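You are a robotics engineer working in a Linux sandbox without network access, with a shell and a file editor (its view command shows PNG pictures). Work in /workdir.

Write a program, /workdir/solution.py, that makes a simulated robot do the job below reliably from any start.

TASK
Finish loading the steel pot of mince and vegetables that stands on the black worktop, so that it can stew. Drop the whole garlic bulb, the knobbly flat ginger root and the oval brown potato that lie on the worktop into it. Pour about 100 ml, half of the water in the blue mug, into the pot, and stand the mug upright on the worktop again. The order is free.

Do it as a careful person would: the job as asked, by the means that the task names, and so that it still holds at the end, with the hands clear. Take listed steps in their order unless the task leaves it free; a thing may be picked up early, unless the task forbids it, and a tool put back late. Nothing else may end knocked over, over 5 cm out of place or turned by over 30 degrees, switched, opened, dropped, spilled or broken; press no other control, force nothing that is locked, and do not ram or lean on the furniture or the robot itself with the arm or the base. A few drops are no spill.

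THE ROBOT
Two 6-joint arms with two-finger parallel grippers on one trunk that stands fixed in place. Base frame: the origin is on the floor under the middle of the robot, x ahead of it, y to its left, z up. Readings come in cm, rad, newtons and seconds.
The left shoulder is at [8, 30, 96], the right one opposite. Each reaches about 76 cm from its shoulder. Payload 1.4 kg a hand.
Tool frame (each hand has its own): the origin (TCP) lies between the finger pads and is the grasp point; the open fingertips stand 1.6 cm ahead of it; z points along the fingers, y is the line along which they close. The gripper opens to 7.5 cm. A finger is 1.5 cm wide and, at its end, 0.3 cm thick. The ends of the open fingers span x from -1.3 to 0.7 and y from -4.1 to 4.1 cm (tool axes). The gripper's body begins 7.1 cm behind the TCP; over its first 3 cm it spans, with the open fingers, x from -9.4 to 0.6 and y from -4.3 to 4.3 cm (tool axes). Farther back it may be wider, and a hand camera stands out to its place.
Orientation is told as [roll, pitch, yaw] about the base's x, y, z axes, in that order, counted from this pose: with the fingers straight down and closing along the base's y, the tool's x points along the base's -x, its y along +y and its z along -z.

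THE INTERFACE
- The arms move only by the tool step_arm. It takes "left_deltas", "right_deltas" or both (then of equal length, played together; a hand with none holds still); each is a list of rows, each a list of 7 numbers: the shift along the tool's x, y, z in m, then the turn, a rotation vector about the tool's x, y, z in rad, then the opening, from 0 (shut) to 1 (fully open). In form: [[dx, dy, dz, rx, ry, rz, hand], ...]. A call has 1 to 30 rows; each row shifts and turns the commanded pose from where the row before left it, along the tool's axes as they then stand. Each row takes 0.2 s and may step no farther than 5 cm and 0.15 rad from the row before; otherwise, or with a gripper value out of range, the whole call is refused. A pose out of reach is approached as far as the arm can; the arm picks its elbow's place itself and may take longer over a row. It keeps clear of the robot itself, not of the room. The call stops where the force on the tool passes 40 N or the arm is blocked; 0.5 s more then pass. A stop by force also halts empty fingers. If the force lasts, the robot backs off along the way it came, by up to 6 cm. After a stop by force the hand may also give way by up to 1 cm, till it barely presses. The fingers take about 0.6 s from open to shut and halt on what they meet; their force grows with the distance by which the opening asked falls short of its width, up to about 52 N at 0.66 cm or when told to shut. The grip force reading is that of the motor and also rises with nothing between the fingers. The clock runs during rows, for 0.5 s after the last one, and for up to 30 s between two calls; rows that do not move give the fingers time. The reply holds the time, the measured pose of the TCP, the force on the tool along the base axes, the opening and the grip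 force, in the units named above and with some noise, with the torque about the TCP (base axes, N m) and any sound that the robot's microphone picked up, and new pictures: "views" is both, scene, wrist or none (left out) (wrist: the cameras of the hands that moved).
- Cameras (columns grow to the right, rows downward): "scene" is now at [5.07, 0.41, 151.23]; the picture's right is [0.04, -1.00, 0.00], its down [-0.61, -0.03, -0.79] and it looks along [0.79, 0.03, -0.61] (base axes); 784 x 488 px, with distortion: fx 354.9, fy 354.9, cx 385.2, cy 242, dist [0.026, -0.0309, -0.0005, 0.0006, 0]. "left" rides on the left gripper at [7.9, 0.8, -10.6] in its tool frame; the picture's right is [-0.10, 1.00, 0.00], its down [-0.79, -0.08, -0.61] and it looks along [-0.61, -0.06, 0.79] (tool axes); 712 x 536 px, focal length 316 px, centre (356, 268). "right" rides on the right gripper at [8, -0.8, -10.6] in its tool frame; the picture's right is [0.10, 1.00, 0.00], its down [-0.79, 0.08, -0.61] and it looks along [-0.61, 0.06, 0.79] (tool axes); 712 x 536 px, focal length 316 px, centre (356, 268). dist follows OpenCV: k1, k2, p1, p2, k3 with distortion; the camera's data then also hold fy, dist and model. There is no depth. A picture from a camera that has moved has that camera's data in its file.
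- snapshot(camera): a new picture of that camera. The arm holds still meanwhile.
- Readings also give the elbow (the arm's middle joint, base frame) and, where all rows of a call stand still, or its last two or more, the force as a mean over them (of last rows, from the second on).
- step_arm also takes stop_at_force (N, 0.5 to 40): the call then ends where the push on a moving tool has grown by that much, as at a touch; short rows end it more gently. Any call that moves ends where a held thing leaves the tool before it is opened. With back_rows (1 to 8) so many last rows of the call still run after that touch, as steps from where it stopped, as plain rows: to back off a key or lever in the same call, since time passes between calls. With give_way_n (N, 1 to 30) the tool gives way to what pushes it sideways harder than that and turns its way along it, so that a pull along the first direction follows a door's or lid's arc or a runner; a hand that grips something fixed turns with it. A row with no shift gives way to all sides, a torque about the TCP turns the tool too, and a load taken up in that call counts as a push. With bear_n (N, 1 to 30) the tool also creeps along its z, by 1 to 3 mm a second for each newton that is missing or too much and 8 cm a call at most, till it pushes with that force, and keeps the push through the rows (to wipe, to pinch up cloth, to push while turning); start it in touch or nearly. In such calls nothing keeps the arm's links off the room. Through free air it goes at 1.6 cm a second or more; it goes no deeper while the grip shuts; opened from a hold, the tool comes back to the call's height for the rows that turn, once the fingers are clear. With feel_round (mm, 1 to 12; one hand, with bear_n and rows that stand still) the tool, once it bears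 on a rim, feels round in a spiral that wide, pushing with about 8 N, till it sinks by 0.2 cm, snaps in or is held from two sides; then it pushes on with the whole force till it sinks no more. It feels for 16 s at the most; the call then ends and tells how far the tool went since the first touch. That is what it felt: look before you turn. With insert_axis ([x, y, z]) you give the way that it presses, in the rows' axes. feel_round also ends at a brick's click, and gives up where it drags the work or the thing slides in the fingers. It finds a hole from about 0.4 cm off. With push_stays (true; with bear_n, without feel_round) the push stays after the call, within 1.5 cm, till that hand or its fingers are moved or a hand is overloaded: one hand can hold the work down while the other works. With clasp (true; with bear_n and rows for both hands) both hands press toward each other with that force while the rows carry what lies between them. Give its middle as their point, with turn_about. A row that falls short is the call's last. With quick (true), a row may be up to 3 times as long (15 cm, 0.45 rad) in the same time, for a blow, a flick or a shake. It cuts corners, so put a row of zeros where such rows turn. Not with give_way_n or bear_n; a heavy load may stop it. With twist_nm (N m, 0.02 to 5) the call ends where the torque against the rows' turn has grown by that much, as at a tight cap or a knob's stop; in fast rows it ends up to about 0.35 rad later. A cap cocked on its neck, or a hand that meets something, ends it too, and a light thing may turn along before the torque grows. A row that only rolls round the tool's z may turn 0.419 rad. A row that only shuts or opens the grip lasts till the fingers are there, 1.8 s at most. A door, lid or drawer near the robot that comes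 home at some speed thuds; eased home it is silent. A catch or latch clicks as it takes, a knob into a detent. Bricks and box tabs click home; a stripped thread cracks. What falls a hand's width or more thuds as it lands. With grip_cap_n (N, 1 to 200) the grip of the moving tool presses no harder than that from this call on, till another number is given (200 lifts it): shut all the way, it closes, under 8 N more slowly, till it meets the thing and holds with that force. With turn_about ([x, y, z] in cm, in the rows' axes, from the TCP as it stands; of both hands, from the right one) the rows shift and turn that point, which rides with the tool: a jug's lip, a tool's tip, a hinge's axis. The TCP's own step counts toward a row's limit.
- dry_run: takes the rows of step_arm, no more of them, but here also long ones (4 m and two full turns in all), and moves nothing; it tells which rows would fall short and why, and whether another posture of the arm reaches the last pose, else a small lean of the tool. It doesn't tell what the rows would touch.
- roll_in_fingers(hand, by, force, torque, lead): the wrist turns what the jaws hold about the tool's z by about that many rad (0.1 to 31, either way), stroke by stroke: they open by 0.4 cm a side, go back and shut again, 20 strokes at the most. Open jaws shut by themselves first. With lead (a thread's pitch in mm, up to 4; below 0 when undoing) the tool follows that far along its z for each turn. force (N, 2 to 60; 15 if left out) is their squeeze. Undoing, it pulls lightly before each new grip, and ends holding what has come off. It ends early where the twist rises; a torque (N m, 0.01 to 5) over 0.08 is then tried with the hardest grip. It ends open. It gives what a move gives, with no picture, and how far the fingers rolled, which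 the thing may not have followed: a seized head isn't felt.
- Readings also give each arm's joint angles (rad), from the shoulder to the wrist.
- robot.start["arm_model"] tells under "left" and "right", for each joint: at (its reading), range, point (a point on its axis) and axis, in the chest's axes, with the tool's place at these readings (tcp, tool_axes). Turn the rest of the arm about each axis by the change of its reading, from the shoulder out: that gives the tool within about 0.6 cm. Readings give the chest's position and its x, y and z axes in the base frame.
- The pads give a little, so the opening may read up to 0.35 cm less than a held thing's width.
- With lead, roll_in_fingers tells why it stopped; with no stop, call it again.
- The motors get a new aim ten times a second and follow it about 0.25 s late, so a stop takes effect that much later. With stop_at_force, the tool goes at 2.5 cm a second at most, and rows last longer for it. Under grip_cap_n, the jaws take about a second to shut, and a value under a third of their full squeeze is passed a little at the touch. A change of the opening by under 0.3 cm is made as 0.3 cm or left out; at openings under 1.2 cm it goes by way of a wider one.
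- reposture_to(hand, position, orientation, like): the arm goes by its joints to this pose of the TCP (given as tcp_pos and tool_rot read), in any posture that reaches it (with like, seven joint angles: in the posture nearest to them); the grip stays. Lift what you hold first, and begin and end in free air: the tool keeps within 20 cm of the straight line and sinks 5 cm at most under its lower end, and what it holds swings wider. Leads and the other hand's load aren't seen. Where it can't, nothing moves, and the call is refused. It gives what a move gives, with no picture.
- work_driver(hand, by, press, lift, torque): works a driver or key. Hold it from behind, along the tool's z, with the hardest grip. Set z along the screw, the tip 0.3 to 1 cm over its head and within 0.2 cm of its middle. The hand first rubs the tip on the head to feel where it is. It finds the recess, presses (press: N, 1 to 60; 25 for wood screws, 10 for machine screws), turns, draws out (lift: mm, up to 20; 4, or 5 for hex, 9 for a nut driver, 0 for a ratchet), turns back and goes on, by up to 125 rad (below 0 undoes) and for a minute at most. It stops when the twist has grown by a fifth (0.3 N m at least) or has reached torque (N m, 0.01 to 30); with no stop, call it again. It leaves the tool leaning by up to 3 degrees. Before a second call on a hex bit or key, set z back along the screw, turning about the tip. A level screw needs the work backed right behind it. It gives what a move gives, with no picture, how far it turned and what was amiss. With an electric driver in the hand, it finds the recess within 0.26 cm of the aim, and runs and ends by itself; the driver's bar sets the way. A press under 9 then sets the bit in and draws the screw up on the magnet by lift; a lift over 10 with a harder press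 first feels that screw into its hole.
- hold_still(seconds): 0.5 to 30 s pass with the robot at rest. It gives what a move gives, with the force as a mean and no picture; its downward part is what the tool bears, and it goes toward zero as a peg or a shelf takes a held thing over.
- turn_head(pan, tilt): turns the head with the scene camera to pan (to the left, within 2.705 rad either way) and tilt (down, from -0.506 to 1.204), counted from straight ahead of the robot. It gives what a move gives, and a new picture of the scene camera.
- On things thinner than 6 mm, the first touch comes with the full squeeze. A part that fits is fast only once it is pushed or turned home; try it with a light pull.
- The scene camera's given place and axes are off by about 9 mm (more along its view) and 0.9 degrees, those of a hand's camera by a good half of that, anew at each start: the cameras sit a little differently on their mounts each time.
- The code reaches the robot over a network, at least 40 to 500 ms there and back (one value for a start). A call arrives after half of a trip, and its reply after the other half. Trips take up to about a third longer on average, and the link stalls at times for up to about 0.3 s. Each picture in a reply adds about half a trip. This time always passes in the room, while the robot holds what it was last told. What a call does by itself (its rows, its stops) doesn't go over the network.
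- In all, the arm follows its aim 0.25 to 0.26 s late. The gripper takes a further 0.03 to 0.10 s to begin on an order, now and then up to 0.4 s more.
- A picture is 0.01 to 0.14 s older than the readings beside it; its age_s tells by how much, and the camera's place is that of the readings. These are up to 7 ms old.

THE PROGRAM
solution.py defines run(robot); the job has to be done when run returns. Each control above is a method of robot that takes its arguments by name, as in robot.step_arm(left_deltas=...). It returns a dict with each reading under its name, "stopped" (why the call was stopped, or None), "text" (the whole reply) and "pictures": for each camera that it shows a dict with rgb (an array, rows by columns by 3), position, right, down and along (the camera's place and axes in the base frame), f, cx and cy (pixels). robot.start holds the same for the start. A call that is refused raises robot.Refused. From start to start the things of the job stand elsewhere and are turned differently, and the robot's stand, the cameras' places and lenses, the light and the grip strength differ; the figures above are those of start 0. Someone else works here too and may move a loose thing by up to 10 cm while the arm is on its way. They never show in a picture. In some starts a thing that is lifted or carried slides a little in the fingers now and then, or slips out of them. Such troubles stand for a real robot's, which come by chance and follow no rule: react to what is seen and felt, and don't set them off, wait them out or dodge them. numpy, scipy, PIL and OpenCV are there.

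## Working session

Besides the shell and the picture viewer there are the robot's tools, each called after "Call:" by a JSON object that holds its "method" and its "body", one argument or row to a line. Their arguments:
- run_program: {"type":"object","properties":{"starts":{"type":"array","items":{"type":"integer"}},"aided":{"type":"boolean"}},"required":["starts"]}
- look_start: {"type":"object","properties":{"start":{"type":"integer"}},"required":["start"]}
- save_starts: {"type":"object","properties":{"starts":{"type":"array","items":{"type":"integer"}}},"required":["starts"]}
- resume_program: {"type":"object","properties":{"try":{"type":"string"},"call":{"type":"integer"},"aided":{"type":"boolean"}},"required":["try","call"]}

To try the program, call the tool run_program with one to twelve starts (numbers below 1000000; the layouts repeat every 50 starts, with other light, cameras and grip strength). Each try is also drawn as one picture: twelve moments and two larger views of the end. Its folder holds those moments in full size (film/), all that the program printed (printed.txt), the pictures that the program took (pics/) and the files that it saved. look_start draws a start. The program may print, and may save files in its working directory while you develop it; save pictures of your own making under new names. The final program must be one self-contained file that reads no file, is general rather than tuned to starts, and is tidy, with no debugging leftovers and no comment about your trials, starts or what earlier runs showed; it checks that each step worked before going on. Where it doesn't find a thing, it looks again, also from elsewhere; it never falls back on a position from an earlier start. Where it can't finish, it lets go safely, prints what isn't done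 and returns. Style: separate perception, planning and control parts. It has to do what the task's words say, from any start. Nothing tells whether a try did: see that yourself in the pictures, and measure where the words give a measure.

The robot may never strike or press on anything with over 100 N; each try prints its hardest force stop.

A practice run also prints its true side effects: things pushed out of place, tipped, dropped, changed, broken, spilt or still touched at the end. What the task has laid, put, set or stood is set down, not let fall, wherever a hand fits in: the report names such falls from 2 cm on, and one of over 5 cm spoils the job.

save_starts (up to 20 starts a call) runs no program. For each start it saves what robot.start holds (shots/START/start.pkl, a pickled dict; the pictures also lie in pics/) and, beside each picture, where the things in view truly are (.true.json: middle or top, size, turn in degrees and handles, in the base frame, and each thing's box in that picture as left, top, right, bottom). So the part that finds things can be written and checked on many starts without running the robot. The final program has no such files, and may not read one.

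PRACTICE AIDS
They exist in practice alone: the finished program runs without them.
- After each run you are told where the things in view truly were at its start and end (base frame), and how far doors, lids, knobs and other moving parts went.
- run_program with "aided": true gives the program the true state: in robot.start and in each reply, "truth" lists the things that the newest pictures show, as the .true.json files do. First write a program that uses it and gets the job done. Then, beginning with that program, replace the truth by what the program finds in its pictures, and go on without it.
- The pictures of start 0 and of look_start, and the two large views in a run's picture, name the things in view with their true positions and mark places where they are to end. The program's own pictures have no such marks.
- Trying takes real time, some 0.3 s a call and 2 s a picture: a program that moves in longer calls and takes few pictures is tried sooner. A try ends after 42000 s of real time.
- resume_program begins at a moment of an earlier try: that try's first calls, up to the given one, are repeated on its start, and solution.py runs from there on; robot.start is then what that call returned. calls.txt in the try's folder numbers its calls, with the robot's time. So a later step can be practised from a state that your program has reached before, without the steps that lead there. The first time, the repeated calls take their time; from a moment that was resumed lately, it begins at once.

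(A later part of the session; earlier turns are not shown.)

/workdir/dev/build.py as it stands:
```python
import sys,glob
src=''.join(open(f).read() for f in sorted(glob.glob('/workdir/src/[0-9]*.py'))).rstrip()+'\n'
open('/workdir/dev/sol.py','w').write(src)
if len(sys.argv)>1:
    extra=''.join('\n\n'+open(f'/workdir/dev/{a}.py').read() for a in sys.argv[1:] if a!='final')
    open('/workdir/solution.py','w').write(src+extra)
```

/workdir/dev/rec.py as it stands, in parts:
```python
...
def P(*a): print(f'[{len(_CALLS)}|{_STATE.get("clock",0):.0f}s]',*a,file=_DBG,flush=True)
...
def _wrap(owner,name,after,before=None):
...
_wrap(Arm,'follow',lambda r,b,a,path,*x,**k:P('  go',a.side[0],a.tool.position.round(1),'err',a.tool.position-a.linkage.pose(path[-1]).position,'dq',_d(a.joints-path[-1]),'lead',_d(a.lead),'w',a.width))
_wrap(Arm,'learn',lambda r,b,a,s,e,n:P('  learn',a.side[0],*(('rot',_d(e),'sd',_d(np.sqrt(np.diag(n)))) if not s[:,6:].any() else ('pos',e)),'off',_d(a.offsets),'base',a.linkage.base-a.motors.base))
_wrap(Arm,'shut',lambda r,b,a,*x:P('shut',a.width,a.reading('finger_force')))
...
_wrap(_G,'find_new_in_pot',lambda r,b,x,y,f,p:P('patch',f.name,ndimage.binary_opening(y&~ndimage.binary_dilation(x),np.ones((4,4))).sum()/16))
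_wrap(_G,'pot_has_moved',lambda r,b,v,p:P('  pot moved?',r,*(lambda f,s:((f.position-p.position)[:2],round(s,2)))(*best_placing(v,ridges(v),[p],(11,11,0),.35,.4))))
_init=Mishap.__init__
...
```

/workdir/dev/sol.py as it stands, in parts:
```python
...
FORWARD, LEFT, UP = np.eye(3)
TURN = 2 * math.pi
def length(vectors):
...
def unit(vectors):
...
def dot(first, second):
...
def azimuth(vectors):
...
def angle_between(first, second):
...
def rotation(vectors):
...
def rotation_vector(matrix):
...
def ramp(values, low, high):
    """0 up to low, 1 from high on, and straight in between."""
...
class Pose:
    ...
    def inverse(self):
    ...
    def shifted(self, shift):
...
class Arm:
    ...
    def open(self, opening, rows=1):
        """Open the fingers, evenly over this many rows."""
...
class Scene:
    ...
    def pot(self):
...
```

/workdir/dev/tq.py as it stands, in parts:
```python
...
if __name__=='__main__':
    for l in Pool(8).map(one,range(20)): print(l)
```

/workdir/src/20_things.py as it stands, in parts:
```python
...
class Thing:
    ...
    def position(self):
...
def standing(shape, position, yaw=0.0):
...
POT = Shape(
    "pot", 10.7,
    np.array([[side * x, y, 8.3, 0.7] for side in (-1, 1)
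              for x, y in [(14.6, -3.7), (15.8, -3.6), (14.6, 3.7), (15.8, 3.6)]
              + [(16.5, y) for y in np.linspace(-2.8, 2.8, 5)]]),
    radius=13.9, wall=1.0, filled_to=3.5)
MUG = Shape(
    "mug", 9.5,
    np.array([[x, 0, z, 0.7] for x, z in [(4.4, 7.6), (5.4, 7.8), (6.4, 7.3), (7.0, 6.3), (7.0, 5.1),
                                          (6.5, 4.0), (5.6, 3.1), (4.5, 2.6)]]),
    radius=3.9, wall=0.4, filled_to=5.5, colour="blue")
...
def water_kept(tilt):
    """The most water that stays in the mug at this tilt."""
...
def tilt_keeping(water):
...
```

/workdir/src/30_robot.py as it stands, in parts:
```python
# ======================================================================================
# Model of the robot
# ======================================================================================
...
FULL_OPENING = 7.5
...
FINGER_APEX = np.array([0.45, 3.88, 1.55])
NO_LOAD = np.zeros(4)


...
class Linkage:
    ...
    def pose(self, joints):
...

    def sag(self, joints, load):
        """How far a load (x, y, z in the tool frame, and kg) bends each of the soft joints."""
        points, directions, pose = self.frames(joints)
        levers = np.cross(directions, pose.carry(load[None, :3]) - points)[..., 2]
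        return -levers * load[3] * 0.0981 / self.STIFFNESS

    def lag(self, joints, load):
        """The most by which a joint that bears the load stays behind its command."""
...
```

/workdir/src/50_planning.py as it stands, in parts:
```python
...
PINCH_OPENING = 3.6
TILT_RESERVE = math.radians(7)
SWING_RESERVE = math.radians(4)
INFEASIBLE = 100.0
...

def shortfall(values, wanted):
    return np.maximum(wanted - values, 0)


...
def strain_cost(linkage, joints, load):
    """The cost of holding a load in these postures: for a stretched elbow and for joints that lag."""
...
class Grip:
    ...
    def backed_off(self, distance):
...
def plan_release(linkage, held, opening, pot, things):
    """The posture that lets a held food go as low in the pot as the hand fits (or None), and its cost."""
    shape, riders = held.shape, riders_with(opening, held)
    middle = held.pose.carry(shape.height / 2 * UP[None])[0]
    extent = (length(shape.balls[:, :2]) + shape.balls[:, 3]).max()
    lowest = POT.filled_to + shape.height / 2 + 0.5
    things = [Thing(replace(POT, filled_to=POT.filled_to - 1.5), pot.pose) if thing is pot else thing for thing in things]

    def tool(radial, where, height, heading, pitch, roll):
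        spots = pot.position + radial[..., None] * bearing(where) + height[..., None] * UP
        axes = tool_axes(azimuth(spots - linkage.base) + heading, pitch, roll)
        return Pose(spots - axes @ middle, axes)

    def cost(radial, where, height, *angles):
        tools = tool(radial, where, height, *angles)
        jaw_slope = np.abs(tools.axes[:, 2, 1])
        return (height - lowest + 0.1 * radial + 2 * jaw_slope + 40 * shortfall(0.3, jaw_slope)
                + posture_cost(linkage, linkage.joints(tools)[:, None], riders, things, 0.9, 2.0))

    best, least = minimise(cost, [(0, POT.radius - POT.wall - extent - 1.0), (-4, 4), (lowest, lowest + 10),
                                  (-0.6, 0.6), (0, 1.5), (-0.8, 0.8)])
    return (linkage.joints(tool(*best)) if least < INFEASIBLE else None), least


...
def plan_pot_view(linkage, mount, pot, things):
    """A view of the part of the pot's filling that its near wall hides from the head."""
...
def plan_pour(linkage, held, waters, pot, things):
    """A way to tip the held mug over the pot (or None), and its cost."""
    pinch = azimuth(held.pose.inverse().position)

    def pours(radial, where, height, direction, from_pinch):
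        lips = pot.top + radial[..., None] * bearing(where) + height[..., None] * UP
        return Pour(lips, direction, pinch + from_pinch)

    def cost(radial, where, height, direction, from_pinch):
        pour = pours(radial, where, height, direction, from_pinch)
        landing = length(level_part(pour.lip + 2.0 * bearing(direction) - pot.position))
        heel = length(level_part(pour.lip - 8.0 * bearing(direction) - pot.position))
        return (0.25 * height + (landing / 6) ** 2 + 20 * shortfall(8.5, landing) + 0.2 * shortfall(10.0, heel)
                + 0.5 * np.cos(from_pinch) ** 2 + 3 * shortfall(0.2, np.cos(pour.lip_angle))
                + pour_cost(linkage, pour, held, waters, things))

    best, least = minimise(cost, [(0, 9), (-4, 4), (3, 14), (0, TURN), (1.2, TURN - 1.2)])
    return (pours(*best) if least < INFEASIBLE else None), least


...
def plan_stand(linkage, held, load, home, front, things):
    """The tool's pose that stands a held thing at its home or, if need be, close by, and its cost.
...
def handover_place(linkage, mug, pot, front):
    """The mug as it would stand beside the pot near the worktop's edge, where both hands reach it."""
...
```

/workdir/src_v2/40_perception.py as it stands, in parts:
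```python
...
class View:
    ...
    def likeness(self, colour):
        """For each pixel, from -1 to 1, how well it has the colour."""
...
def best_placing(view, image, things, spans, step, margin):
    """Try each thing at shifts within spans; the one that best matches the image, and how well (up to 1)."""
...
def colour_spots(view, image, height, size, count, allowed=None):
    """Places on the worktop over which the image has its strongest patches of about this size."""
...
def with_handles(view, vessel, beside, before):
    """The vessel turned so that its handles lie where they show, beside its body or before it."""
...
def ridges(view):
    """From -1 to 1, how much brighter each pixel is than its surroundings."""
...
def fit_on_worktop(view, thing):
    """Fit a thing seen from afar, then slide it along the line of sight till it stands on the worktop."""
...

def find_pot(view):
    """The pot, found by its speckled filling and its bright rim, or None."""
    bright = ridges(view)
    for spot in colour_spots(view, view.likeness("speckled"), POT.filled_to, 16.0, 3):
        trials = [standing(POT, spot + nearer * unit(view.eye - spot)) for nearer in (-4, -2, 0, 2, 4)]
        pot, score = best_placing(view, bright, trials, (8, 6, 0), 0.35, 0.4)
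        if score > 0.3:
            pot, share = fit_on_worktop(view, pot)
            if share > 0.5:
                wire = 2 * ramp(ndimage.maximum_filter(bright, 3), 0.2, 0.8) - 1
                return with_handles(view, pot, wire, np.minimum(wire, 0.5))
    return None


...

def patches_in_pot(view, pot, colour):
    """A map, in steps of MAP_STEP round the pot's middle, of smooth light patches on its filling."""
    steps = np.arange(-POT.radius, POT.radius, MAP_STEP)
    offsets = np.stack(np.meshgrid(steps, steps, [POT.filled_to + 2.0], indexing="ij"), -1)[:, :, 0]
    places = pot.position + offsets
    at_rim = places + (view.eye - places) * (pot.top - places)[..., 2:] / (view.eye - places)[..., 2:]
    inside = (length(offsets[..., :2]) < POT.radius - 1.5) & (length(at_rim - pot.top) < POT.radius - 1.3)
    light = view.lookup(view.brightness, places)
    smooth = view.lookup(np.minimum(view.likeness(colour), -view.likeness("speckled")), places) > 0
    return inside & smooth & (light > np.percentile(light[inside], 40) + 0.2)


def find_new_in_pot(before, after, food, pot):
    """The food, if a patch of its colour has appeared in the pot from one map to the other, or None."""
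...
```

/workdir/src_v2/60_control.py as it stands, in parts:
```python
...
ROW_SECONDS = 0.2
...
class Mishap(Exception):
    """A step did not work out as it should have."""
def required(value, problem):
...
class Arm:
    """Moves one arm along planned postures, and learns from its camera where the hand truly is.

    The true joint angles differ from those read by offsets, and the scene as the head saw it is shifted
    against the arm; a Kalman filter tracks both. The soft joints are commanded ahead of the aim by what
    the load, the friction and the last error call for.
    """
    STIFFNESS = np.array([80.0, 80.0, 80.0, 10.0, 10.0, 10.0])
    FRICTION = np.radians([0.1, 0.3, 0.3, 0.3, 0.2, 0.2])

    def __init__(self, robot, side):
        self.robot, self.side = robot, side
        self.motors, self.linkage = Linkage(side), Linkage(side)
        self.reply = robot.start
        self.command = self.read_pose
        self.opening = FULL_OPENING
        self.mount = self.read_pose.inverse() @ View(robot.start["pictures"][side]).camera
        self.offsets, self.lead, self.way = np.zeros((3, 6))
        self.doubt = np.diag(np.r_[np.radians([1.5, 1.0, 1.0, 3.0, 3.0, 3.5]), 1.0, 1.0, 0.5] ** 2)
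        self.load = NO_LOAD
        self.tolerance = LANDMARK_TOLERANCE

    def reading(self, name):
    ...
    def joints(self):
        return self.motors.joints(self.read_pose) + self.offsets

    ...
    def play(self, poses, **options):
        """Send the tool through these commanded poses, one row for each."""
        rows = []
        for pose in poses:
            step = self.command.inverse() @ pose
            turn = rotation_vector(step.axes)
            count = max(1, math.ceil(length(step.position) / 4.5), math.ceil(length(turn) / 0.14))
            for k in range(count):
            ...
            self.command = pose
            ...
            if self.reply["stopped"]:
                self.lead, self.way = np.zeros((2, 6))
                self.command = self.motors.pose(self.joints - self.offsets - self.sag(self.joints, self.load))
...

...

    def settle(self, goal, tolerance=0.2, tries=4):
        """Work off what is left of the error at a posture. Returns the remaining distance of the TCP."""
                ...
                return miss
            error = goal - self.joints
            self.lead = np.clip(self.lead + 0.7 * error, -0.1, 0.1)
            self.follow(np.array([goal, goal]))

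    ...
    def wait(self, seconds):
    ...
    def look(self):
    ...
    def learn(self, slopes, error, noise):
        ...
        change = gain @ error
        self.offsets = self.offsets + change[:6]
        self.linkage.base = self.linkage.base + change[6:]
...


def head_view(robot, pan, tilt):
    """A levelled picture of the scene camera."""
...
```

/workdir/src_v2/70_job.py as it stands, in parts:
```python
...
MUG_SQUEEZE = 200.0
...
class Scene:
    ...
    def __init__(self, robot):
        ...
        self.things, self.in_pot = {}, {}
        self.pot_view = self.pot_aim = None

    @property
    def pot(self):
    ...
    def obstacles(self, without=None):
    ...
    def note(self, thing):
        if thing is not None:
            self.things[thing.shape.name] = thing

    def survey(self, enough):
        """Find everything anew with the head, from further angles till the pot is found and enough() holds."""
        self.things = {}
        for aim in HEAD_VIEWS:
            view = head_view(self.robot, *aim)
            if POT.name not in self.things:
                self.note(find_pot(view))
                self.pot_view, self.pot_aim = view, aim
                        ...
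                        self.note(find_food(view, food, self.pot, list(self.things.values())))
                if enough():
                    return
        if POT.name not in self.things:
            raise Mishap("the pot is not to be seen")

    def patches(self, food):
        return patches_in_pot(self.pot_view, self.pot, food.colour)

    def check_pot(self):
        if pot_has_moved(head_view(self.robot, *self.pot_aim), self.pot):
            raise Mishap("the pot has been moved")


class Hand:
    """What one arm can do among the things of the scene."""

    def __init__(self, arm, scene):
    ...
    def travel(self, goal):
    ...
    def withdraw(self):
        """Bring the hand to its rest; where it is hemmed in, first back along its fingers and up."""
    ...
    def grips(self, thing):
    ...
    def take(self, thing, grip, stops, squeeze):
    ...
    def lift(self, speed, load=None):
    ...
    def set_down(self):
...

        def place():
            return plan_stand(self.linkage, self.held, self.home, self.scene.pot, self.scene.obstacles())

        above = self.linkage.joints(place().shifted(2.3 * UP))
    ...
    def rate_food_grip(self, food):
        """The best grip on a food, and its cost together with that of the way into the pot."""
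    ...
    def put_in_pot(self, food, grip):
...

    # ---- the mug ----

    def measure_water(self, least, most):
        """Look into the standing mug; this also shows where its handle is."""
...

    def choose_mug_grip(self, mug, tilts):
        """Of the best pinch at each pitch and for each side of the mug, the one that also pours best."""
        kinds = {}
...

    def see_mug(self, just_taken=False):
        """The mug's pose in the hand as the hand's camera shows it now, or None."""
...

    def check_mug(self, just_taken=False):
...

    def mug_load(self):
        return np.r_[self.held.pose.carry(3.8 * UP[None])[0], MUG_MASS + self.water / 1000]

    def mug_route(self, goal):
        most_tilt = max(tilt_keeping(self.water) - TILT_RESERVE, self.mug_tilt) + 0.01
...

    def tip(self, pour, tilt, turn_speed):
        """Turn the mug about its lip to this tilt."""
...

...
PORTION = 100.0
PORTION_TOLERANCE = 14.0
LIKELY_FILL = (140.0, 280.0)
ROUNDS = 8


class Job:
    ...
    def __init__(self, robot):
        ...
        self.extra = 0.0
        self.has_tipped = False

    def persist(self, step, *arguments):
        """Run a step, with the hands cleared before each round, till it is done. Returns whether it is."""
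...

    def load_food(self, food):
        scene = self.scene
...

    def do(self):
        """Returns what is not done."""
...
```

```bash
cd /workdir; python3 - <<'E'
def sub(path,old,new,count=1):
    s=open(path).read(); assert old in s,(path,old[:60]); open(path,'w').write(s.replace(old,new,count))
PL='src/50_planning.py'
sub(PL,'0.5 * np.cos(from_pinch) ** 2','0.7 * (1 + np.cos(from_pinch))')
sub(PL,'''def shortfall(values, wanted):''','''def with_pot_filled(things, height):
    return [Thing(replace(POT, filled_to=height), thing.pose) if thing.shape is POT else thing for thing in things]


def shortfall(values, wanted):''')
sub(PL,'''    things = [Thing(replace(POT, filled_to=POT.filled_to - 1.5), pot.pose) if thing is pot else thing for thing in things]
''','''    things = with_pot_filled(things, POT.filled_to - 1.5)
''')
sub(PL,'''    pinch = azimuth(held.pose.inverse().position)

    def pours''','''    pinch, things = azimuth(held.pose.inverse().position), with_pot_filled(things, POT.filled_to + 3.0)

    def pours''')
sub('dev/tq.py','Pool(8).map(one,range(20))','Pool(2).map(one,(0,1,3,4,6,9,14,18))')
E
python3 dev/build.py; OMP_NUM_THREADS=1 python3 dev/tq.py 0.5;  OMP_NUM_THREADS=1 python3 dev/tq.py 2.5
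```

```text
 0 D69 R T  5.8 g1.5 p55 l0.0 lip(-6,-1,6) dir136 fp208 el46 lag5.5,4.3 || st0.3 L T  3.6 g1.5 p55 l0.0 lip(-1,0,6) dir71 fp188 el53 lag5.1,3.8 1s
 1 D58 R T  2.8 g0.6 p40 l0.0 lip(-1,-1,6) dir140 fp209 el51 lag5.2,4.4 || st0.4 L T  4.1 g2.2 p55 l0.0 lip(-0,-0,6) dir58 fp172 el55 lag4.9,3.6 4s
 3 D53 R T  2.3 g0.3 p30 l0.0 lip(-0,-1,6) dir154 fp221 el54 lag5.2,4.7 || st0.0 L T  3.0 g0.8 p45 l0.0 lip(-0,-0,6) dir68 fp207 el75 lag5.0,4.0 4s
 4 D62 R T  3.7 g1.1 p50 l0.0 lip(-2,-2,6) dir297 fp162 el51 lag5.4,4.3 || st0.0 L T  2.5 g0.6 p40 l0.0 lip(0,-0,6) dir84 fp191 el56 lag4.9,4.1 3s
 6 D67 R T  5.4 g0.8 p45 l0.0 lip(-5,-4,6) dir157 fp218 el47 lag5.8,4.9 || st1.3 L T  3.0 g1.2 p35 l0.0 lip(0,0,6) dir232 fp167 el56 lag4.9,4.4 2s
 9 D62 R T  3.5 g0.8 p45 l0.0 lip(-2,-2,6) dir143 fp208 el50 lag5.4,4.4 || st0.0 L T  2.6 g0.6 p40 l0.2 lip(-0,-0,6) dir84 fp192 el56 lag5.1,4.3 3s
14 D69 R T  5.9 g1.5 p55 l0.0 lip(-7,-1,6) dir135 fp209 el49 lag5.6,4.3 || st0.0 L T  4.4 g1.9 p55 l0.2 lip(-2,2,6) dir71 fp192 el52 lag5.2,4.0 1s
18 D74 R T 10.5 g1.5 p55 l0.0 lip(-6,-4,5) dir157 fp218 el37 lag6.7,5.5 || st0.1 L T  3.2 g0.8 p45 l0.0 lip(-2,1,6) dir91 fp205 el53 lag5.3,4.3 1s
 0 D69 R T  9.9 g1.5 p55 l1.9 lip(-7,-1,6) dir132 fp213 el44 lag6.9,5.6 || st0.7 L T  6.0 g1.5 p55 l2.8 lip(-2,2,6) dir59 fp197 el52 lag5.7,4.5 1s
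 1 D58 R T  4.5 g0.6 p40 l0.5 lip(-4,-1,5) dir127 fp216 el52 lag5.9,5.1 || st0.4 L T  6.0 g2.2 p55 l2.9 lip(-1,1,6) dir43 fp187 el56 lag5.4,4.3 4s
 3 D53 R T  3.2 g0.4 p35 l0.1 lip(-2,-1,5) dir129 fp218 el52 lag5.6,4.9 || st0.0 L T  3.9 g0.8 p45 l1.1 lip(-1,0,7) dir49 fp210 el58 lag5.2,4.3 4s
 4 D62 R T  6.5 g1.1 p50 l1.6 lip(-2,-4,6) dir309 fp160 el47 lag6.3,5.2 || st0.0 L T  3.2 g0.6 p40 l0.4 lip(-2,1,6) dir64 fp199 el52 lag5.4,4.5 3s
 6 D67 R T  9.4 g0.8 p45 l1.0 lip(-6,-3,5) dir148 fp221 el40 lag7.0,6.0 || st1.3 L T  3.5 g1.2 p35 l0.2 lip(-1,0,6) dir255 fp156 el53 lag5.3,4.4 2s
 9 D62 R T  5.8 g1.1 p50 l1.2 lip(-5,-1,6) dir125 fp206 el52 lag5.9,4.8 || st0.0 L T  3.3 g0.6 p40 l0.6 lip(-1,1,6) dir63 fp203 el51 lag5.4,4.5 3s
14 D69 R T 10.4 g1.5 p55 l2.7 lip(-7,-1,6) dir130 fp216 el47 lag6.9,5.6 || st0.9 L T  7.7 g1.9 p55 l3.0 lip(-4,4,6) dir62 fp206 el52 lag5.8,4.4 1s
18 D74 R T117.8 g1.5 p55 l2.7  || st0.9 L T  5.4 g0.8 p45 l1.1 lip(-4,3,6) dir79 fp210 el48 lag6.0,5.1 1s
```

```bash
cd /workdir; python3 - <<'E'
def sub(path,old,new,count=1):
    s=open(path).read(); assert old in s,(path,old[:60]); open(path,'w').write(s.replace(old,new,count))
def cut(path,a,b,new):
    s=open(path).read(); i=s.index(a); j=s.index(b,i) if b else len(s); open(path,'w').write(s[:i]+new+s[j:])
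R='src/30_robot.py'; PL='src/50_planning.py'; C='src/60_control.py'; J='src/70_job.py'; PE='src/40_perception.py'
sub(C,'NO_LOAD = np.zeros(4)\n','')
sub(C,'''    STIFFNESS = np.array([80.0, 80.0, 80.0, 10.0, 10.0, 10.0])
    FRICTION = np.radians([0.1, 0.3, 0.3, 0.3, 0.2, 0.2])''','''    FRICTION = np.radians([0.22, 0.42, 0.35, 0.3, 0.18, 0.22])''')
sub(C,'self.offsets, self.lead, self.way = np.zeros((3, 6))','self.lead, self.way = np.zeros((2, 6))')
sub(C,'self.motors.joints(self.read_pose) + self.offsets','self.motors.joints(self.read_pose) + self.linkage.offsets')
sub(C,'self.offsets = self.offsets + change[:6]','self.linkage.offsets = self.linkage.offsets + change[:6]')
cut(C,'    def sag(self, joints, load):','    def settle(','''    def command_for(self, joints, sag):
        """The pose to command so that the joints come to rest in this posture."""
        return self.motors.pose(joints - self.linkage.offsets - sag + self.lead + self.FRICTION * self.way)

    def play(self, poses, **options):
        """Send the tool through these commanded poses, one row for each."""
        rows = []
        for pose in poses:
            step = self.command.inverse() @ pose
            turn = rotation_vector(step.axes)
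            count = max(1, math.ceil(length(step.position) / 4.5), math.ceil(length(turn) / 0.14))
            for k in range(count):
                shift = rotation(-turn * k / count) @ step.position / count / 100
                rows.append([float(value) for value in (*shift, *(turn / count), self.opening / FULL_OPENING)])
            self.command = pose
        for first in range(0, len(rows), 30):
            self.reply = self.robot.step_arm(**{f"{self.side}_deltas": rows[first:first + 30]}, **options)
            if self.reply["stopped"]:
                self.take_up_after_stop()
                raise Mishap(f"the {self.side} arm was stopped ({self.reply['stopped']})")

    def take_up_after_stop(self):
        """A stop drops the command to where the tool was, and a load then bends the joints anew."""
        sag = self.linkage.sag(self.joints, self.load)
        self.lead, self.way = np.zeros(6), np.sign(sag)
        self.command = self.command_for(self.joints, sag)
        if self.load[3] and "blocked" in self.reply["stopped"]:
            self.linkage.most_lag = max(min(self.linkage.most_lag, self.linkage.lag(self.joints, self.load) + 0.01), 0.09)

    def follow(self, path, speed=18.0, turn_speed=0.5, load=None, rest=0):
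        """Go along a path of postures, easing in and out; the load changes to the given one on the way."""
        poses = self.linkage.pose(path)
        turns = length(rotation_vector(poses.axes[1:] @ np.swapaxes(poses.axes[:-1], 1, 2)))
        steps = np.maximum(length(np.diff(poses.position, axis=0)) / speed, turns / turn_speed)
        times = np.cumsum(np.r_[0, steps + 1e-6])
        load = self.load if load is None else load
        count = max(math.ceil(1.4 * times[-1] / ROW_SECONDS) + 1, 2 if load is self.load else 6)
        lead, previous, commands = self.lead, path[0], []
        for part in np.arange(1, count + 1) / count:
            eased = part - 0.7 * math.sin(TURN * part) / TURN
            joints = np.array([np.interp(eased * times[-1], times, column) for column in path.T])
            self.way = np.clip(self.way + (joints - previous) / 0.002, -1, 1)
            self.lead = lead * (0.4 + 0.6 * math.exp(-length(joints - path[0]) / 0.4))
            sag = (1 - eased) * self.linkage.sag(joints, self.load) + eased * self.linkage.sag(joints, load)
            commands.append(self.command_for(joints, sag))
            previous = joints
        self.load = load
        self.play(commands + commands[-1:] * rest)

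''')
sub(C,'''            error = goal - self.joints
            self.lead = np.clip(self.lead + 0.7 * error, -0.1, 0.1)''','''            self.lead = np.clip(self.lead + 0.7 * (goal - self.joints), -0.06, 0.06)''')

# ---- perception
cut(PE,'def find_pot(view):','def patches_in_pot','''def find_pot(view, last_seen=None):
    """The pot, found by its bright rim round its speckled filling or near where it was last seen, or None."""
    bright = ridges(view)
    spots = list(colour_spots(view, view.likeness("speckled"), POT.filled_to, 16.0, 3))
    for spot in spots if last_seen is None else [last_seen.position, *spots]:
        trials = [standing(POT, spot + nearer * unit(view.eye - spot)) for nearer in (-4, -2, 0, 2, 4)]
        pot, score = best_placing(view, bright, trials, (8, 6, 0), 0.35, 0.4)
        if score > 0.3:
            pot, share = fit_on_worktop(view, pot)
            if share > 0.5:
                wire = 2 * ramp(ndimage.maximum_filter(bright, 3), 0.2, 0.8) - 1
                return with_handles(view, pot, wire, np.minimum(wire, 0.5))
    return None


def find_moved_pot(view, pot):
    """The pot, if its rim, which an arm may partly hide, shows somewhere else than it did; else None."""
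    found, score = best_placing(view, ridges(view), [pot], (11, 11, 0), 0.35, 0.4)
    return found if score > 0.2 and length(found.position - pot.position) > 1.5 else None


''')

# ---- skills
sub(J,'TILT_RESERVE = math.radians(7)\n','')
sub(J,'''        self.pot_view = self.pot_aim = None
''','''        self.pot_view = self.pot_aim = None
        self.front = math.inf       # the worktop reaches at least this far toward the robot
''')
sub(J,'''            self.things[thing.shape.name] = thing
''','''            self.things[thing.shape.name] = thing
            if isinstance(thing.shape, Food):
                self.front = min(self.front, thing.position[0])
''')
sub(J,'''        self.things = {}
        for aim''','''        last_pot, self.things = self.things.get(POT.name), {}
        for aim''')
sub(J,'self.note(find_pot(view))','self.note(find_pot(view, last_pot))')
cut(J,'    def patches(self, food):','class Hand:','''    def check_pot(self):
        moved = find_moved_pot(head_view(self.robot, *self.pot_aim), self.pot)
        if moved is not None:
            self.note(moved)
            raise Mishap("the pot has been moved")


''')
sub(J,'''        def place():
            return plan_stand(self.linkage, self.held, self.home, self.scene.pot, self.scene.obstacles())
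''','''        def place():
            return plan_stand(self.linkage, self.held, arm.load, self.home, self.scene.front, self.scene.obstacles())[0]
''')
sub(J,'''    # ---- the mug ----
''','''    def look_into_pot(self):
        posture = plan_pot_view(self.linkage, self.arm.mount, self.scene.pot, self.scene.obstacles())
        self.arm.opening = FULL_OPENING
        self.travel(required(posture, "no hand can look into the pot"))
        return self.arm.look()

    # ---- the mug ----
''')
cut(J,'    def choose_mug_grip(','    def see_mug(','''    def rate_mug_grip(self, mug, water, use_cost):
        """Of the best pinch at each pitch and on each side of the mug, the best for a use, and its cost."""
        kinds = {}
        for grip in self.grips(mug):
            side = dot(grip.pose.position - mug.position, grip.pose.axes[:, 1]) > 0
            kinds.setdefault((side, round(float(angle_between(grip.pose.z, -UP)) / 0.1)), grip)
        choices = [(None, math.inf)]
        for grip in list(kinds.values())[:12]:
            held = Thing(MUG, grip.pose.inverse() @ mug.pose)
            lifting = strain_cost(self.linkage, self.linkage.joints(grip.backed_off(2.3)), mug_load(held, water))
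            choices.append((grip, grip.cost + 0.5 * lifting + use_cost(held)))
        return min(choices, key=lambda choice: choice[1])

    def plan_pour(self, held, waters):
        return plan_pour(self.linkage, held, waters, self.scene.pot, self.scene.obstacles(MUG.name))

    def rate_pour(self, mug, waters):
        return self.rate_mug_grip(mug, waters[0], lambda held: self.plan_pour(held, waters)[1])

''')
cut(J,'    def mug_load(self):','    def mug_route(','')
cut(J,'    def tip(self','# ======================================================================================\n# The job','''    def carry_mug(self, tool):
        route = required(self.mug_route(self.linkage.joints(tool)), "there is no free way for the mug")
        self.way_out = np.vstack([self.way_out, route])
        self.arm.follow(route, 9.0, 0.2, rest=2)

    def pick_up_mug(self, mug, grip, water):
        self.water = water
        self.take(mug, grip, (6.0, 3.7), MUG_SQUEEZE)
        self.check_mug(just_taken=True)
        self.scene.check_pot()
        self.arm.settle(self.lift(2.0, mug_load(self.held, water)), 0.4, 3)
        self.check_mug()

    def bring_mug_nearer(self, mug, water):
        """Move the mug to where the other hand can take it, too."""
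        scene = self.scene
        place = handover_place(self.linkage, mug, scene.pot, scene.front)

        def stand(held):
            return plan_stand(self.linkage, held, mug_load(held, water), place, scene.front, scene.obstacles(MUG.name))

        grip, _ = self.rate_mug_grip(mug, water, lambda held: stand(held)[1])
        self.pick_up_mug(mug, required(grip, "the mug cannot be taken"), water)
        tool, _ = stand(self.held)
        self.carry_mug(tool.shifted(2.3 * UP))
        self.home, self.way_out = Thing(MUG, tool @ self.held.pose), self.way_out[-1:]

    def tip(self, pour, tilt, turn_speed):
        """Turn the mug about its lip to this tilt."""
        path = self.linkage.joints(pour.tool(self.held, np.linspace(self.mug_tilt, tilt, 12)), within_reach=True)
        path += np.linspace(1, 0, 12)[:, None] * (self.arm.joints - path[0])
        self.water = min(self.water, water_kept(tilt))
        self.arm.follow(path, 4.0, turn_speed, mug_load(self.held, self.water), rest=2)
        return path[-1]

    def pour(self, mug, grip, waters):
        """Take the mug, which holds the first of two amounts, and tip it over the pot till it keeps the second."""
        arm, scene = self.arm, self.scene
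        ready, last = tilt_keeping(waters[0]) - TILT_RESERVE, tilt_keeping(waters[1])
        self.pick_up_mug(mug, grip, waters[0])
        pour = required(self.plan_pour(self.held, waters)[0], "the mug cannot be tipped over the pot")
        self.carry_mug(pour.tool(self.held, ready))
        scene.check_pot()
        self.check_mug()
        if arm.settle(self.tip(pour, ready, 0.1), 0.5, 2) > 2.0:
            raise Mishap("the mug has not come to its place over the pot")
        try:
            self.tip(pour, last - 0.07, 0.09)
            self.check_mug()
            arm.settle(self.tip(pour, last, 0.05), 0.25, 2)
            arm.wait(3.0)
        finally:
            self.tip(pour, ready, 0.2)
            arm.wait(1.0)


''')
sub(J,'ROUNDS = 8\n','AWKWARD_POUR = 7.0\nROUNDS = 8\n')
sub(J,'        self.has_tipped = False\n\n','        self.has_tipped = self.has_moved_mug = False\n\n')
cut(J,'    def load_food(self, food):','    def do(self):','''    def nearest_hand(self, thing):
        return min(self.hands, key=lambda hand: length(thing.position - hand.linkage.base))

    def load_food(self, food):
        scene = self.scene

        def is_found(view):
            if food.name in self.patches_before:
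                patches = patches_in_pot(view, scene.pot, food.colour)
                seen = find_new_in_pot(self.patches_before[food.name], patches, food, scene.pot)
                if seen is not None:
                    scene.in_pot[food.name] = seen
                    scene.things.pop(food.name, None)
            return food.name in {**scene.things, **scene.in_pot}

        if not scene.survey(lambda: is_found(scene.pot_view)) and food.name in self.patches_before:
            is_found(self.nearest_hand(scene.pot).look_into_pot())
        if food.name in scene.in_pot:
            return True
        thing = required(scene.things.get(food.name), f"the {food.name} is not to be seen")
        self.patches_before[food.name] = patches_in_pot(scene.pot_view, scene.pot, food.colour)
        hand, grip, _ = min(((hand, *hand.rate_food_grip(thing)) for hand in self.hands), key=lambda choice: choice[2])
        hand.put_in_pot(thing, required(grip, f"neither hand can take the {food.name}"))
        return False

    def pour_water(self):
        scene = self.scene
        scene.survey(lambda: MUG.name in scene.things)
        nearest = self.nearest_hand(required(scene.things.get(MUG.name), "the mug is not to be seen standing"))
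        water = nearest.measure_water(*(LIKELY_FILL if self.first_water is None else (20.0, self.first_water + 20.0)))
        self.first_water = self.first_water or water
        self.poured = self.first_water - water
        if self.poured > PORTION - PORTION_TOLERANCE:
            return True
        if self.has_tipped:
            self.extra += 0.5 * min(PORTION - self.poured, 40.0)
        self.has_tipped = False
        mug, waters = scene.things[MUG.name], (water, self.first_water - PORTION - self.extra)
        hand, grip, cost = min(((hand, *hand.rate_pour(mug, waters)) for hand in self.hands), key=lambda choice: choice[2])
        if cost > AWKWARD_POUR and not self.has_moved_mug:
            nearest.bring_mug_nearer(mug, water)
            self.has_moved_mug = True
        elif cost < INFEASIBLE:
            if hand is not nearest:
                nearest.withdraw()
            hand.pour(mug, grip, waters)
            self.has_tipped = True
        else:
            self.has_moved_mug = False
            raise Mishap("the mug cannot be taken so that it pours into the pot")
        return False

''')
sub(J,'''        """Find everything anew with the head, from further angles till the pot is found and enough() holds."""''',
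'''        """Find everything anew with the head, from further angles till enough() holds. Returns whether it does."""''')
sub(J,'''                if enough():
                    return
''','''                if enough():
                    return True
''')
sub(J,'''            raise Mishap("the pot is not to be seen")
''','''            raise Mishap("the pot is not to be seen")
        return False
''')
D='dev/rec.py'
sub(D,"_d(a.offsets)","_d(a.linkage.offsets)")
cut(D,"_wrap(_G,'pot_has_moved'","_init=","""_wrap(_G,'find_moved_pot',lambda r,b,v,p:r and P('POT MOVED',(r.position-p.position)[:2]))
_wrap(Hand,'rate_pour',lambda r,b,h,m,w:r[0] and P('pour rating',h.arm.side,round(r[1],1),'wrist offset',_d(h.linkage.offsets[3])))
def _lag(r,b,a,*x,**k):
    if a.load[3]: P('  go lag',_d(a.motors.joints(a.command)-a.motors.joints(a.read_pose)),'model',_d(a.linkage.lag(a.joints,a.load)),'F',a.reading('force'))
_wrap(Arm,'play',_lag)
""")
E
sed -i '$d' src/50_planning.py; echo >> src/50_planning.py; python3 dev/build.py rec; python3 -c "
import sys; sys.path.insert(0,'dev'); import sol"; tail -5 src/50_planning.py | cat -A | cut -c1-50
```

```text
    place = pot.position + ahead * FORWARD + math.
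    turn = azimuth(place - linkage.base) - azimuth
    return standing(MUG, place, azimuth(mug.pose.a
$
$
```

Call:
{"method": "run_program", "body": {
  "starts": [50,18,14,54],
  "aided": true
}}

```text
start 50: the program ran to its end; ended at 482 s after 179 calls; force stops 0; side effects: none; picture: runs/011_start50/film.png
truly, at the start (base frame, cm): garlic bulb middle [50.9, 22.0, 94.6], turned -90.0 degrees; steel pot middle [63.9, 10.0, 97.3], turned -90.0 degrees; ginger root middle [52.9, -5.0, 93.4], turned 0.0 degrees; potato middle [51.4, -15.0, 94.6], turned 0.0 degrees; mug middle [64.9, -16.5, 96.7], turned -96.0 degrees; black worktop top [84.0, -51.0, 92.0], turned -90.0 degrees; wooden spoon middle [62.0, -38.0, 92.6], turned 0.0 degrees; front right burner knob middle [57.3, 38.0, 82.8], turned to 0.0 degrees (shut 0.0, open 170.0); garlic paste jar middle [64.0, -55.0, 97.1], turned -90.0 degrees; jar lid middle [64.0, -55.0, 102.0], turned -90.0 degrees; left pan cupboard door middle [52.9, -39.1, 51.6], turned to 0.0 degrees (shut 0.0, open 108.0); sunflower oil bottle middle [78.4, -23.0, 105.6], turned -120.0 degrees; onion bowl middle [81.4, -35.5, 95.7], turned -90.0 degrees
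truly, at the end (base frame, cm): garlic bulb middle [60.0, 16.2, 97.7], turned -110.0 degrees; steel pot middle [63.9, 10.0, 97.3], turned -90.0 degrees; ginger root middle [66.0, 7.1, 96.7], turned 4.0 degrees; potato middle [61.2, 9.9, 96.5], turned 28.0 degrees; mug middle [53.9, -8.8, 96.7], turned -54.0 degrees; black worktop top [84.0, -51.0, 92.0], turned -90.0 degrees; jar lid middle [64.0, -55.0, 102.0], turned -90.0 degrees; wooden spoon middle [62.0, -38.0, 92.6], turned 0.0 degrees; garlic paste jar middle [64.0, -55.0, 97.1], turned -90.0 degrees; front right burner knob middle [57.3, 38.0, 82.8], turned to 0.0 degrees (shut 0.0, open 170.0); back right burner knob middle [57.3, 45.5, 82.8], turned to 0.0 degrees (shut 0.0, open 170.0)
truly, parts that move: front right burner knob turns from 0 (shut) to 170 (open) degrees: 0 at the start, 0 to 0 on the way, 0 at the end; left pan cupboard door turns from 0 (shut) to 108 (open) degrees: 0 at the start, 0 to 0 on the way, 0 at the end; back right burner knob turns from 0 (shut) to 170 (open) degrees: 0 at the start, 0 to 0 on the way, 0 at the end; top drawer slides from 0 (shut) to 475 (open) mm: 0 at the start, 0 to 0 on the way, 0 at the end; second drawer slides from 0 (shut) to 475 (open) mm: 0 at the start, 0 to 0 on the way, 0 at the end
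Looking again: the potato is 2.3 cm from where it was.
Looking again: the right arm was stopped (stopped in row 5 (right hand): the held thing left the tool; the commanded pose is now the measured one).
Looking again: the mug does not show in the fingers as it should.
Done: the three foods are in the pot, and about 106 ml of water.

start 18: the program ran to its end; ended at 379 s after 135 calls; force stops 0; side effects: none; picture: runs/011_start18/film.png
truly, at the start (base frame, cm): garlic bulb middle [53.0, 28.1, 94.6], turned -90.0 degrees; steel pot middle [66.0, 16.1, 97.3], turned -90.0 degrees; ginger root middle [55.0, 1.1, 93.4], turned 0.0 degrees; potato middle [51.4, -13.3, 94.6], turned -103.0 degrees; mug middle [67.0, -18.6, 96.7], turned -11.0 degrees; black worktop top [84.0, -41.0, 92.0], turned -90.0 degrees; front right burner knob middle [57.3, 48.0, 82.8], turned to 0.0 degrees (shut 0.0, open 170.0); wooden spoon middle [64.1, -31.9, 92.6], turned 0.0 degrees; garlic paste jar middle [64.0, -45.0, 97.1], turned -90.0 degrees; back right burner knob middle [57.3, 55.5, 82.8], turned to 0.0 degrees (shut 0.0, open 170.0); jar lid middle [64.0, -45.0, 102.0], turned -90.0 degrees; top drawer middle [72.7, 13.0, 78.9], slid to 0.0 (shut 0.0, open 47.5); left pan cupboard door middle [52.9, -29.1, 51.6], turned to 0.0 degrees (shut 0.0, open 108.0); second drawer middle [72.7, 13.0, 64.3], slid to 0.0 (shut 0.0, open 47.5); onion bowl middle [83.5, -29.4, 95.7], turned -90.0 degrees; medium burner cap middle [74.2, 58.1, 91.9], turned -90.0 degrees
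truly, at the end (base frame, cm): garlic bulb middle [71.8, 11.9, 96.7], turned -111.0 degrees; steel pot middle [66.0, 16.1, 97.3], turned -90.0 degrees; ginger root middle [68.1, 20.6, 96.8], turned -36.0 degrees; potato middle [61.0, 13.5, 96.4], turned -155.0 degrees; mug middle [56.5, -1.0, 96.7], turned 7.0 degrees; black worktop top [84.0, -41.0, 92.0], turned -90.0 degrees; jar lid middle [64.0, -45.0, 102.0], turned -90.0 degrees; garlic paste jar middle [64.0, -45.0, 97.1], turned -90.0 degrees; front right burner knob middle [57.3, 48.0, 82.8], turned to 0.0 degrees (shut 0.0, open 170.0); back right burner knob middle [57.3, 55.5, 82.8], turned to 0.0 degrees (shut 0.0, open 170.0); wooden spoon middle [64.1, -31.9, 92.6], turned 0.0 degrees
truly, parts that move: front right burner knob turns from 0 (shut) to 170 (open) degrees: 0 at the start, 0 to 0 on the way, 0 at the end; back right burner knob turns from 0 (shut) to 170 (open) degrees: 0 at the start, 0 to 0 on the way, 0 at the end; top drawer slides from 0 (shut) to 475 (open) mm: 0 at the start, 0 to 0 on the way, 0 at the end; left pan cupboard door turns from 0 (shut) to 108 (open) degrees: 0 at the start, 0 to 0 on the way, 0 at the end; second drawer slides from 0 (shut) to 475 (open) mm: 0 at the start, 0 to 0 on the way, 0 at the end
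Looking again: the potato is 1.8 cm from where it was.
Done: the three foods are in the pot, and about 105 ml of water.

start 14: the program ran to its end; ended at 305 s after 132 calls; force stops 0; side effects: none; picture: runs/011_start14/film.png
truly, at the start (base frame, cm): garlic bulb middle [53.0, 19.1, 94.6], turned -90.0 degrees; steel pot middle [66.0, 7.1, 97.3], turned -90.0 degrees; ginger root middle [55.0, -7.9, 93.4], turned 0.0 degrees; potato middle [51.5, -17.5, 94.6], turned 97.0 degrees; mug middle [64.5, -26.3, 96.7], turned -131.0 degrees; black worktop top [84.0, -51.0, 92.0], turned -90.0 degrees; front right burner knob middle [57.3, 38.0, 82.8], turned to 0.0 degrees (shut 0.0, open 170.0); back right burner knob middle [57.3, 45.5, 82.8], turned to 0.0 degrees (shut 0.0, open 170.0); wooden spoon middle [64.1, -40.9, 92.6], turned 0.0 degrees; garlic paste jar middle [64.0, -55.0, 97.1], turned -90.0 degrees; jar lid middle [64.0, -55.0, 102.0], turned -90.0 degrees; medium burner cap middle [74.2, 48.1, 91.9], turned -90.0 degrees; left pan cupboard door middle [52.9, -39.1, 51.6], turned to 0.0 degrees (shut 0.0, open 108.0); top drawer middle [72.7, 3.0, 78.9], slid to 0.0 (shut 0.0, open 47.5); sunflower oil bottle middle [80.5, -25.9, 105.6], turned -120.0 degrees
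truly, at the end (base frame, cm): garlic bulb middle [62.1, 12.9, 98.0], turned -80.0 degrees; steel pot middle [66.0, 7.1, 97.3], turned -90.0 degrees; ginger root middle [70.2, 4.4, 96.5], turned 77.0 degrees; potato middle [64.1, 6.8, 96.9], turned 36.0 degrees; mug middle [64.6, -26.1, 96.7], turned -136.0 degrees; black worktop top [84.0, -51.0, 92.0], turned -90.0 degrees; jar lid middle [64.0, -55.0, 102.0], turned -90.0 degrees; back right burner knob middle [57.3, 45.5, 82.8], turned to 0.0 degrees (shut 0.0, open 170.0); front right burner knob middle [57.3, 38.0, 82.8], turned to 0.0 degrees (shut 0.0, open 170.0); garlic paste jar middle [64.0, -55.0, 97.1], turned -90.0 degrees; wooden spoon middle [64.1, -40.9, 92.6], turned 0.0 degrees
truly, parts that move: front right burner knob turns from 0 (shut) to 170 (open) degrees: 0 at the start, 0 to 0 on the way, 0 at the end; back right burner knob turns from 0 (shut) to 170 (open) degrees: 0 at the start, 0 to 0 on the way, 0 at the end; left pan cupboard door turns from 0 (shut) to 108 (open) degrees: 0 at the start, 0 to 0 on the way, 0 at the end; top drawer slides from 0 (shut) to 475 (open) mm: 0 at the start, 0 to 0 on the way, 0 at the end; second drawer slides from 0 (shut) to 475 (open) mm: 0 at the start, 0 to 0 on the way, 0 at the end
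Looking again: the right arm was stopped (stopped in row 6 (right hand): the held thing left the tool; the commanded pose is now the measured one).
Looking again: the ginger root is not where it was.
Done: the three foods are in the pot, and about 106 ml of water.

start 54: the program ran to its end; ended at 504 s after 190 calls; force stops 0; side effects: oil was pushed out of place; picture: runs/011_start54/film.png
truly, at the start (base frame, cm): garlic bulb middle [43.0, 22.0, 94.6], turned -90.0 degrees; steel pot middle [56.0, 10.0, 97.3], turned -90.0 degrees; ginger root middle [45.0, -5.0, 93.4], turned 0.0 degrees; potato middle [42.0, -21.2, 94.6], turned 18.0 degrees; mug middle [55.3, -25.2, 96.7], turned 166.0 degrees; black worktop top [74.0, -51.0, 92.0], turned -90.0 degrees; back right burner knob middle [47.3, 45.5, 82.8], turned to 0.0 degrees (shut 0.0, open 170.0); wooden spoon middle [54.1, -38.0, 92.6], turned 0.0 degrees; garlic paste jar middle [54.0, -55.0, 97.1], turned -90.0 degrees; jar lid middle [54.0, -55.0, 102.0], turned -90.0 degrees; medium burner cap middle [64.2, 48.1, 91.9], turned -90.0 degrees; left pan cupboard door middle [42.9, -39.1, 51.6], turned to 0.0 degrees (shut 0.0, open 108.0); top drawer middle [62.7, 3.0, 78.9], slid to 0.0 (shut 0.0, open 47.5); onion bowl middle [73.5, -35.5, 95.7], turned -90.0 degrees
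truly, at the end (base frame, cm): garlic bulb middle [62.3, 6.1, 96.5], turned -45.0 degrees; steel pot middle [56.0, 10.0, 97.3], turned -90.0 degrees; ginger root middle [57.3, 14.1, 96.8], turned -24.0 degrees; potato middle [53.2, 7.8, 96.6], turned 38.0 degrees; mug middle [71.1, -16.3, 96.7], turned 167.0 degrees; black worktop top [74.0, -51.0, 92.0], turned -90.0 degrees; jar lid middle [54.0, -55.0, 102.0], turned -90.0 degrees; garlic paste jar middle [54.0, -55.0, 97.1], turned -90.0 degrees; wooden spoon middle [54.1, -38.0, 92.6], turned 0.0 degrees; front right burner knob middle [47.3, 38.0, 82.8], turned to 0.0 degrees (shut 0.0, open 170.0); back right burner knob middle [47.3, 45.5, 82.8], turned to 0.0 degrees (shut 0.0, open 170.0); medium burner cap middle [64.2, 48.1, 91.9], turned -90.0 degrees; oven temperature knob middle [47.3, 66.8, 82.8], turned to 0.0 degrees (shut 0.0, open 270.0)
truly, parts that move: back right burner knob turns from 0 (shut) to 170 (open) degrees: 0 at the start, 0 to 0 on the way, 0 at the end; left pan cupboard door turns from 0 (shut) to 108 (open) degrees: 0 at the start, 0 to 0 on the way, 0 at the end; top drawer slides from 0 (shut) to 475 (open) mm: 0 at the start, 0 to 0 on the way, 0 at the end; front right burner knob turns from 0 (shut) to 170 (open) degrees: 0 at the start, 0 to 0 on the way, 0 at the end; oven temperature knob turns from 0 (shut) to 270 (open) degrees: 0 at the start, 0 to 0 on the way, 0 at the end; second drawer slides from 0 (shut) to 475 (open) mm: 0 at the start, 0 to 0 on the way, 0 at the end
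Looking again: the left arm was stopped (stopped in row 1 (left hand): the held thing left the tool; the commanded pose is now the measured one).
Looking again: the left arm was stopped (stopped in row 6 (left hand): the held thing left the tool; the commanded pose is now the measured one).
Looking again: the right arm was stopped (stopped in row 10 (right hand): the held thing left the tool; the commanded pose is now the measured one).
Looking again: the mug is 1.8 cm from where it was.
Looking again: the mug is 2.3 cm from where it was.
Looking again: the fingers did not get round the mug.
Looking again: the fingers did not get round the mug.
Looking again: the mug cannot be taken.
Looking again: the mug cannot be taken.
Looking again: the mug cannot be taken.
Not done: the pouring is not finished (about -2 ml are measured).
```

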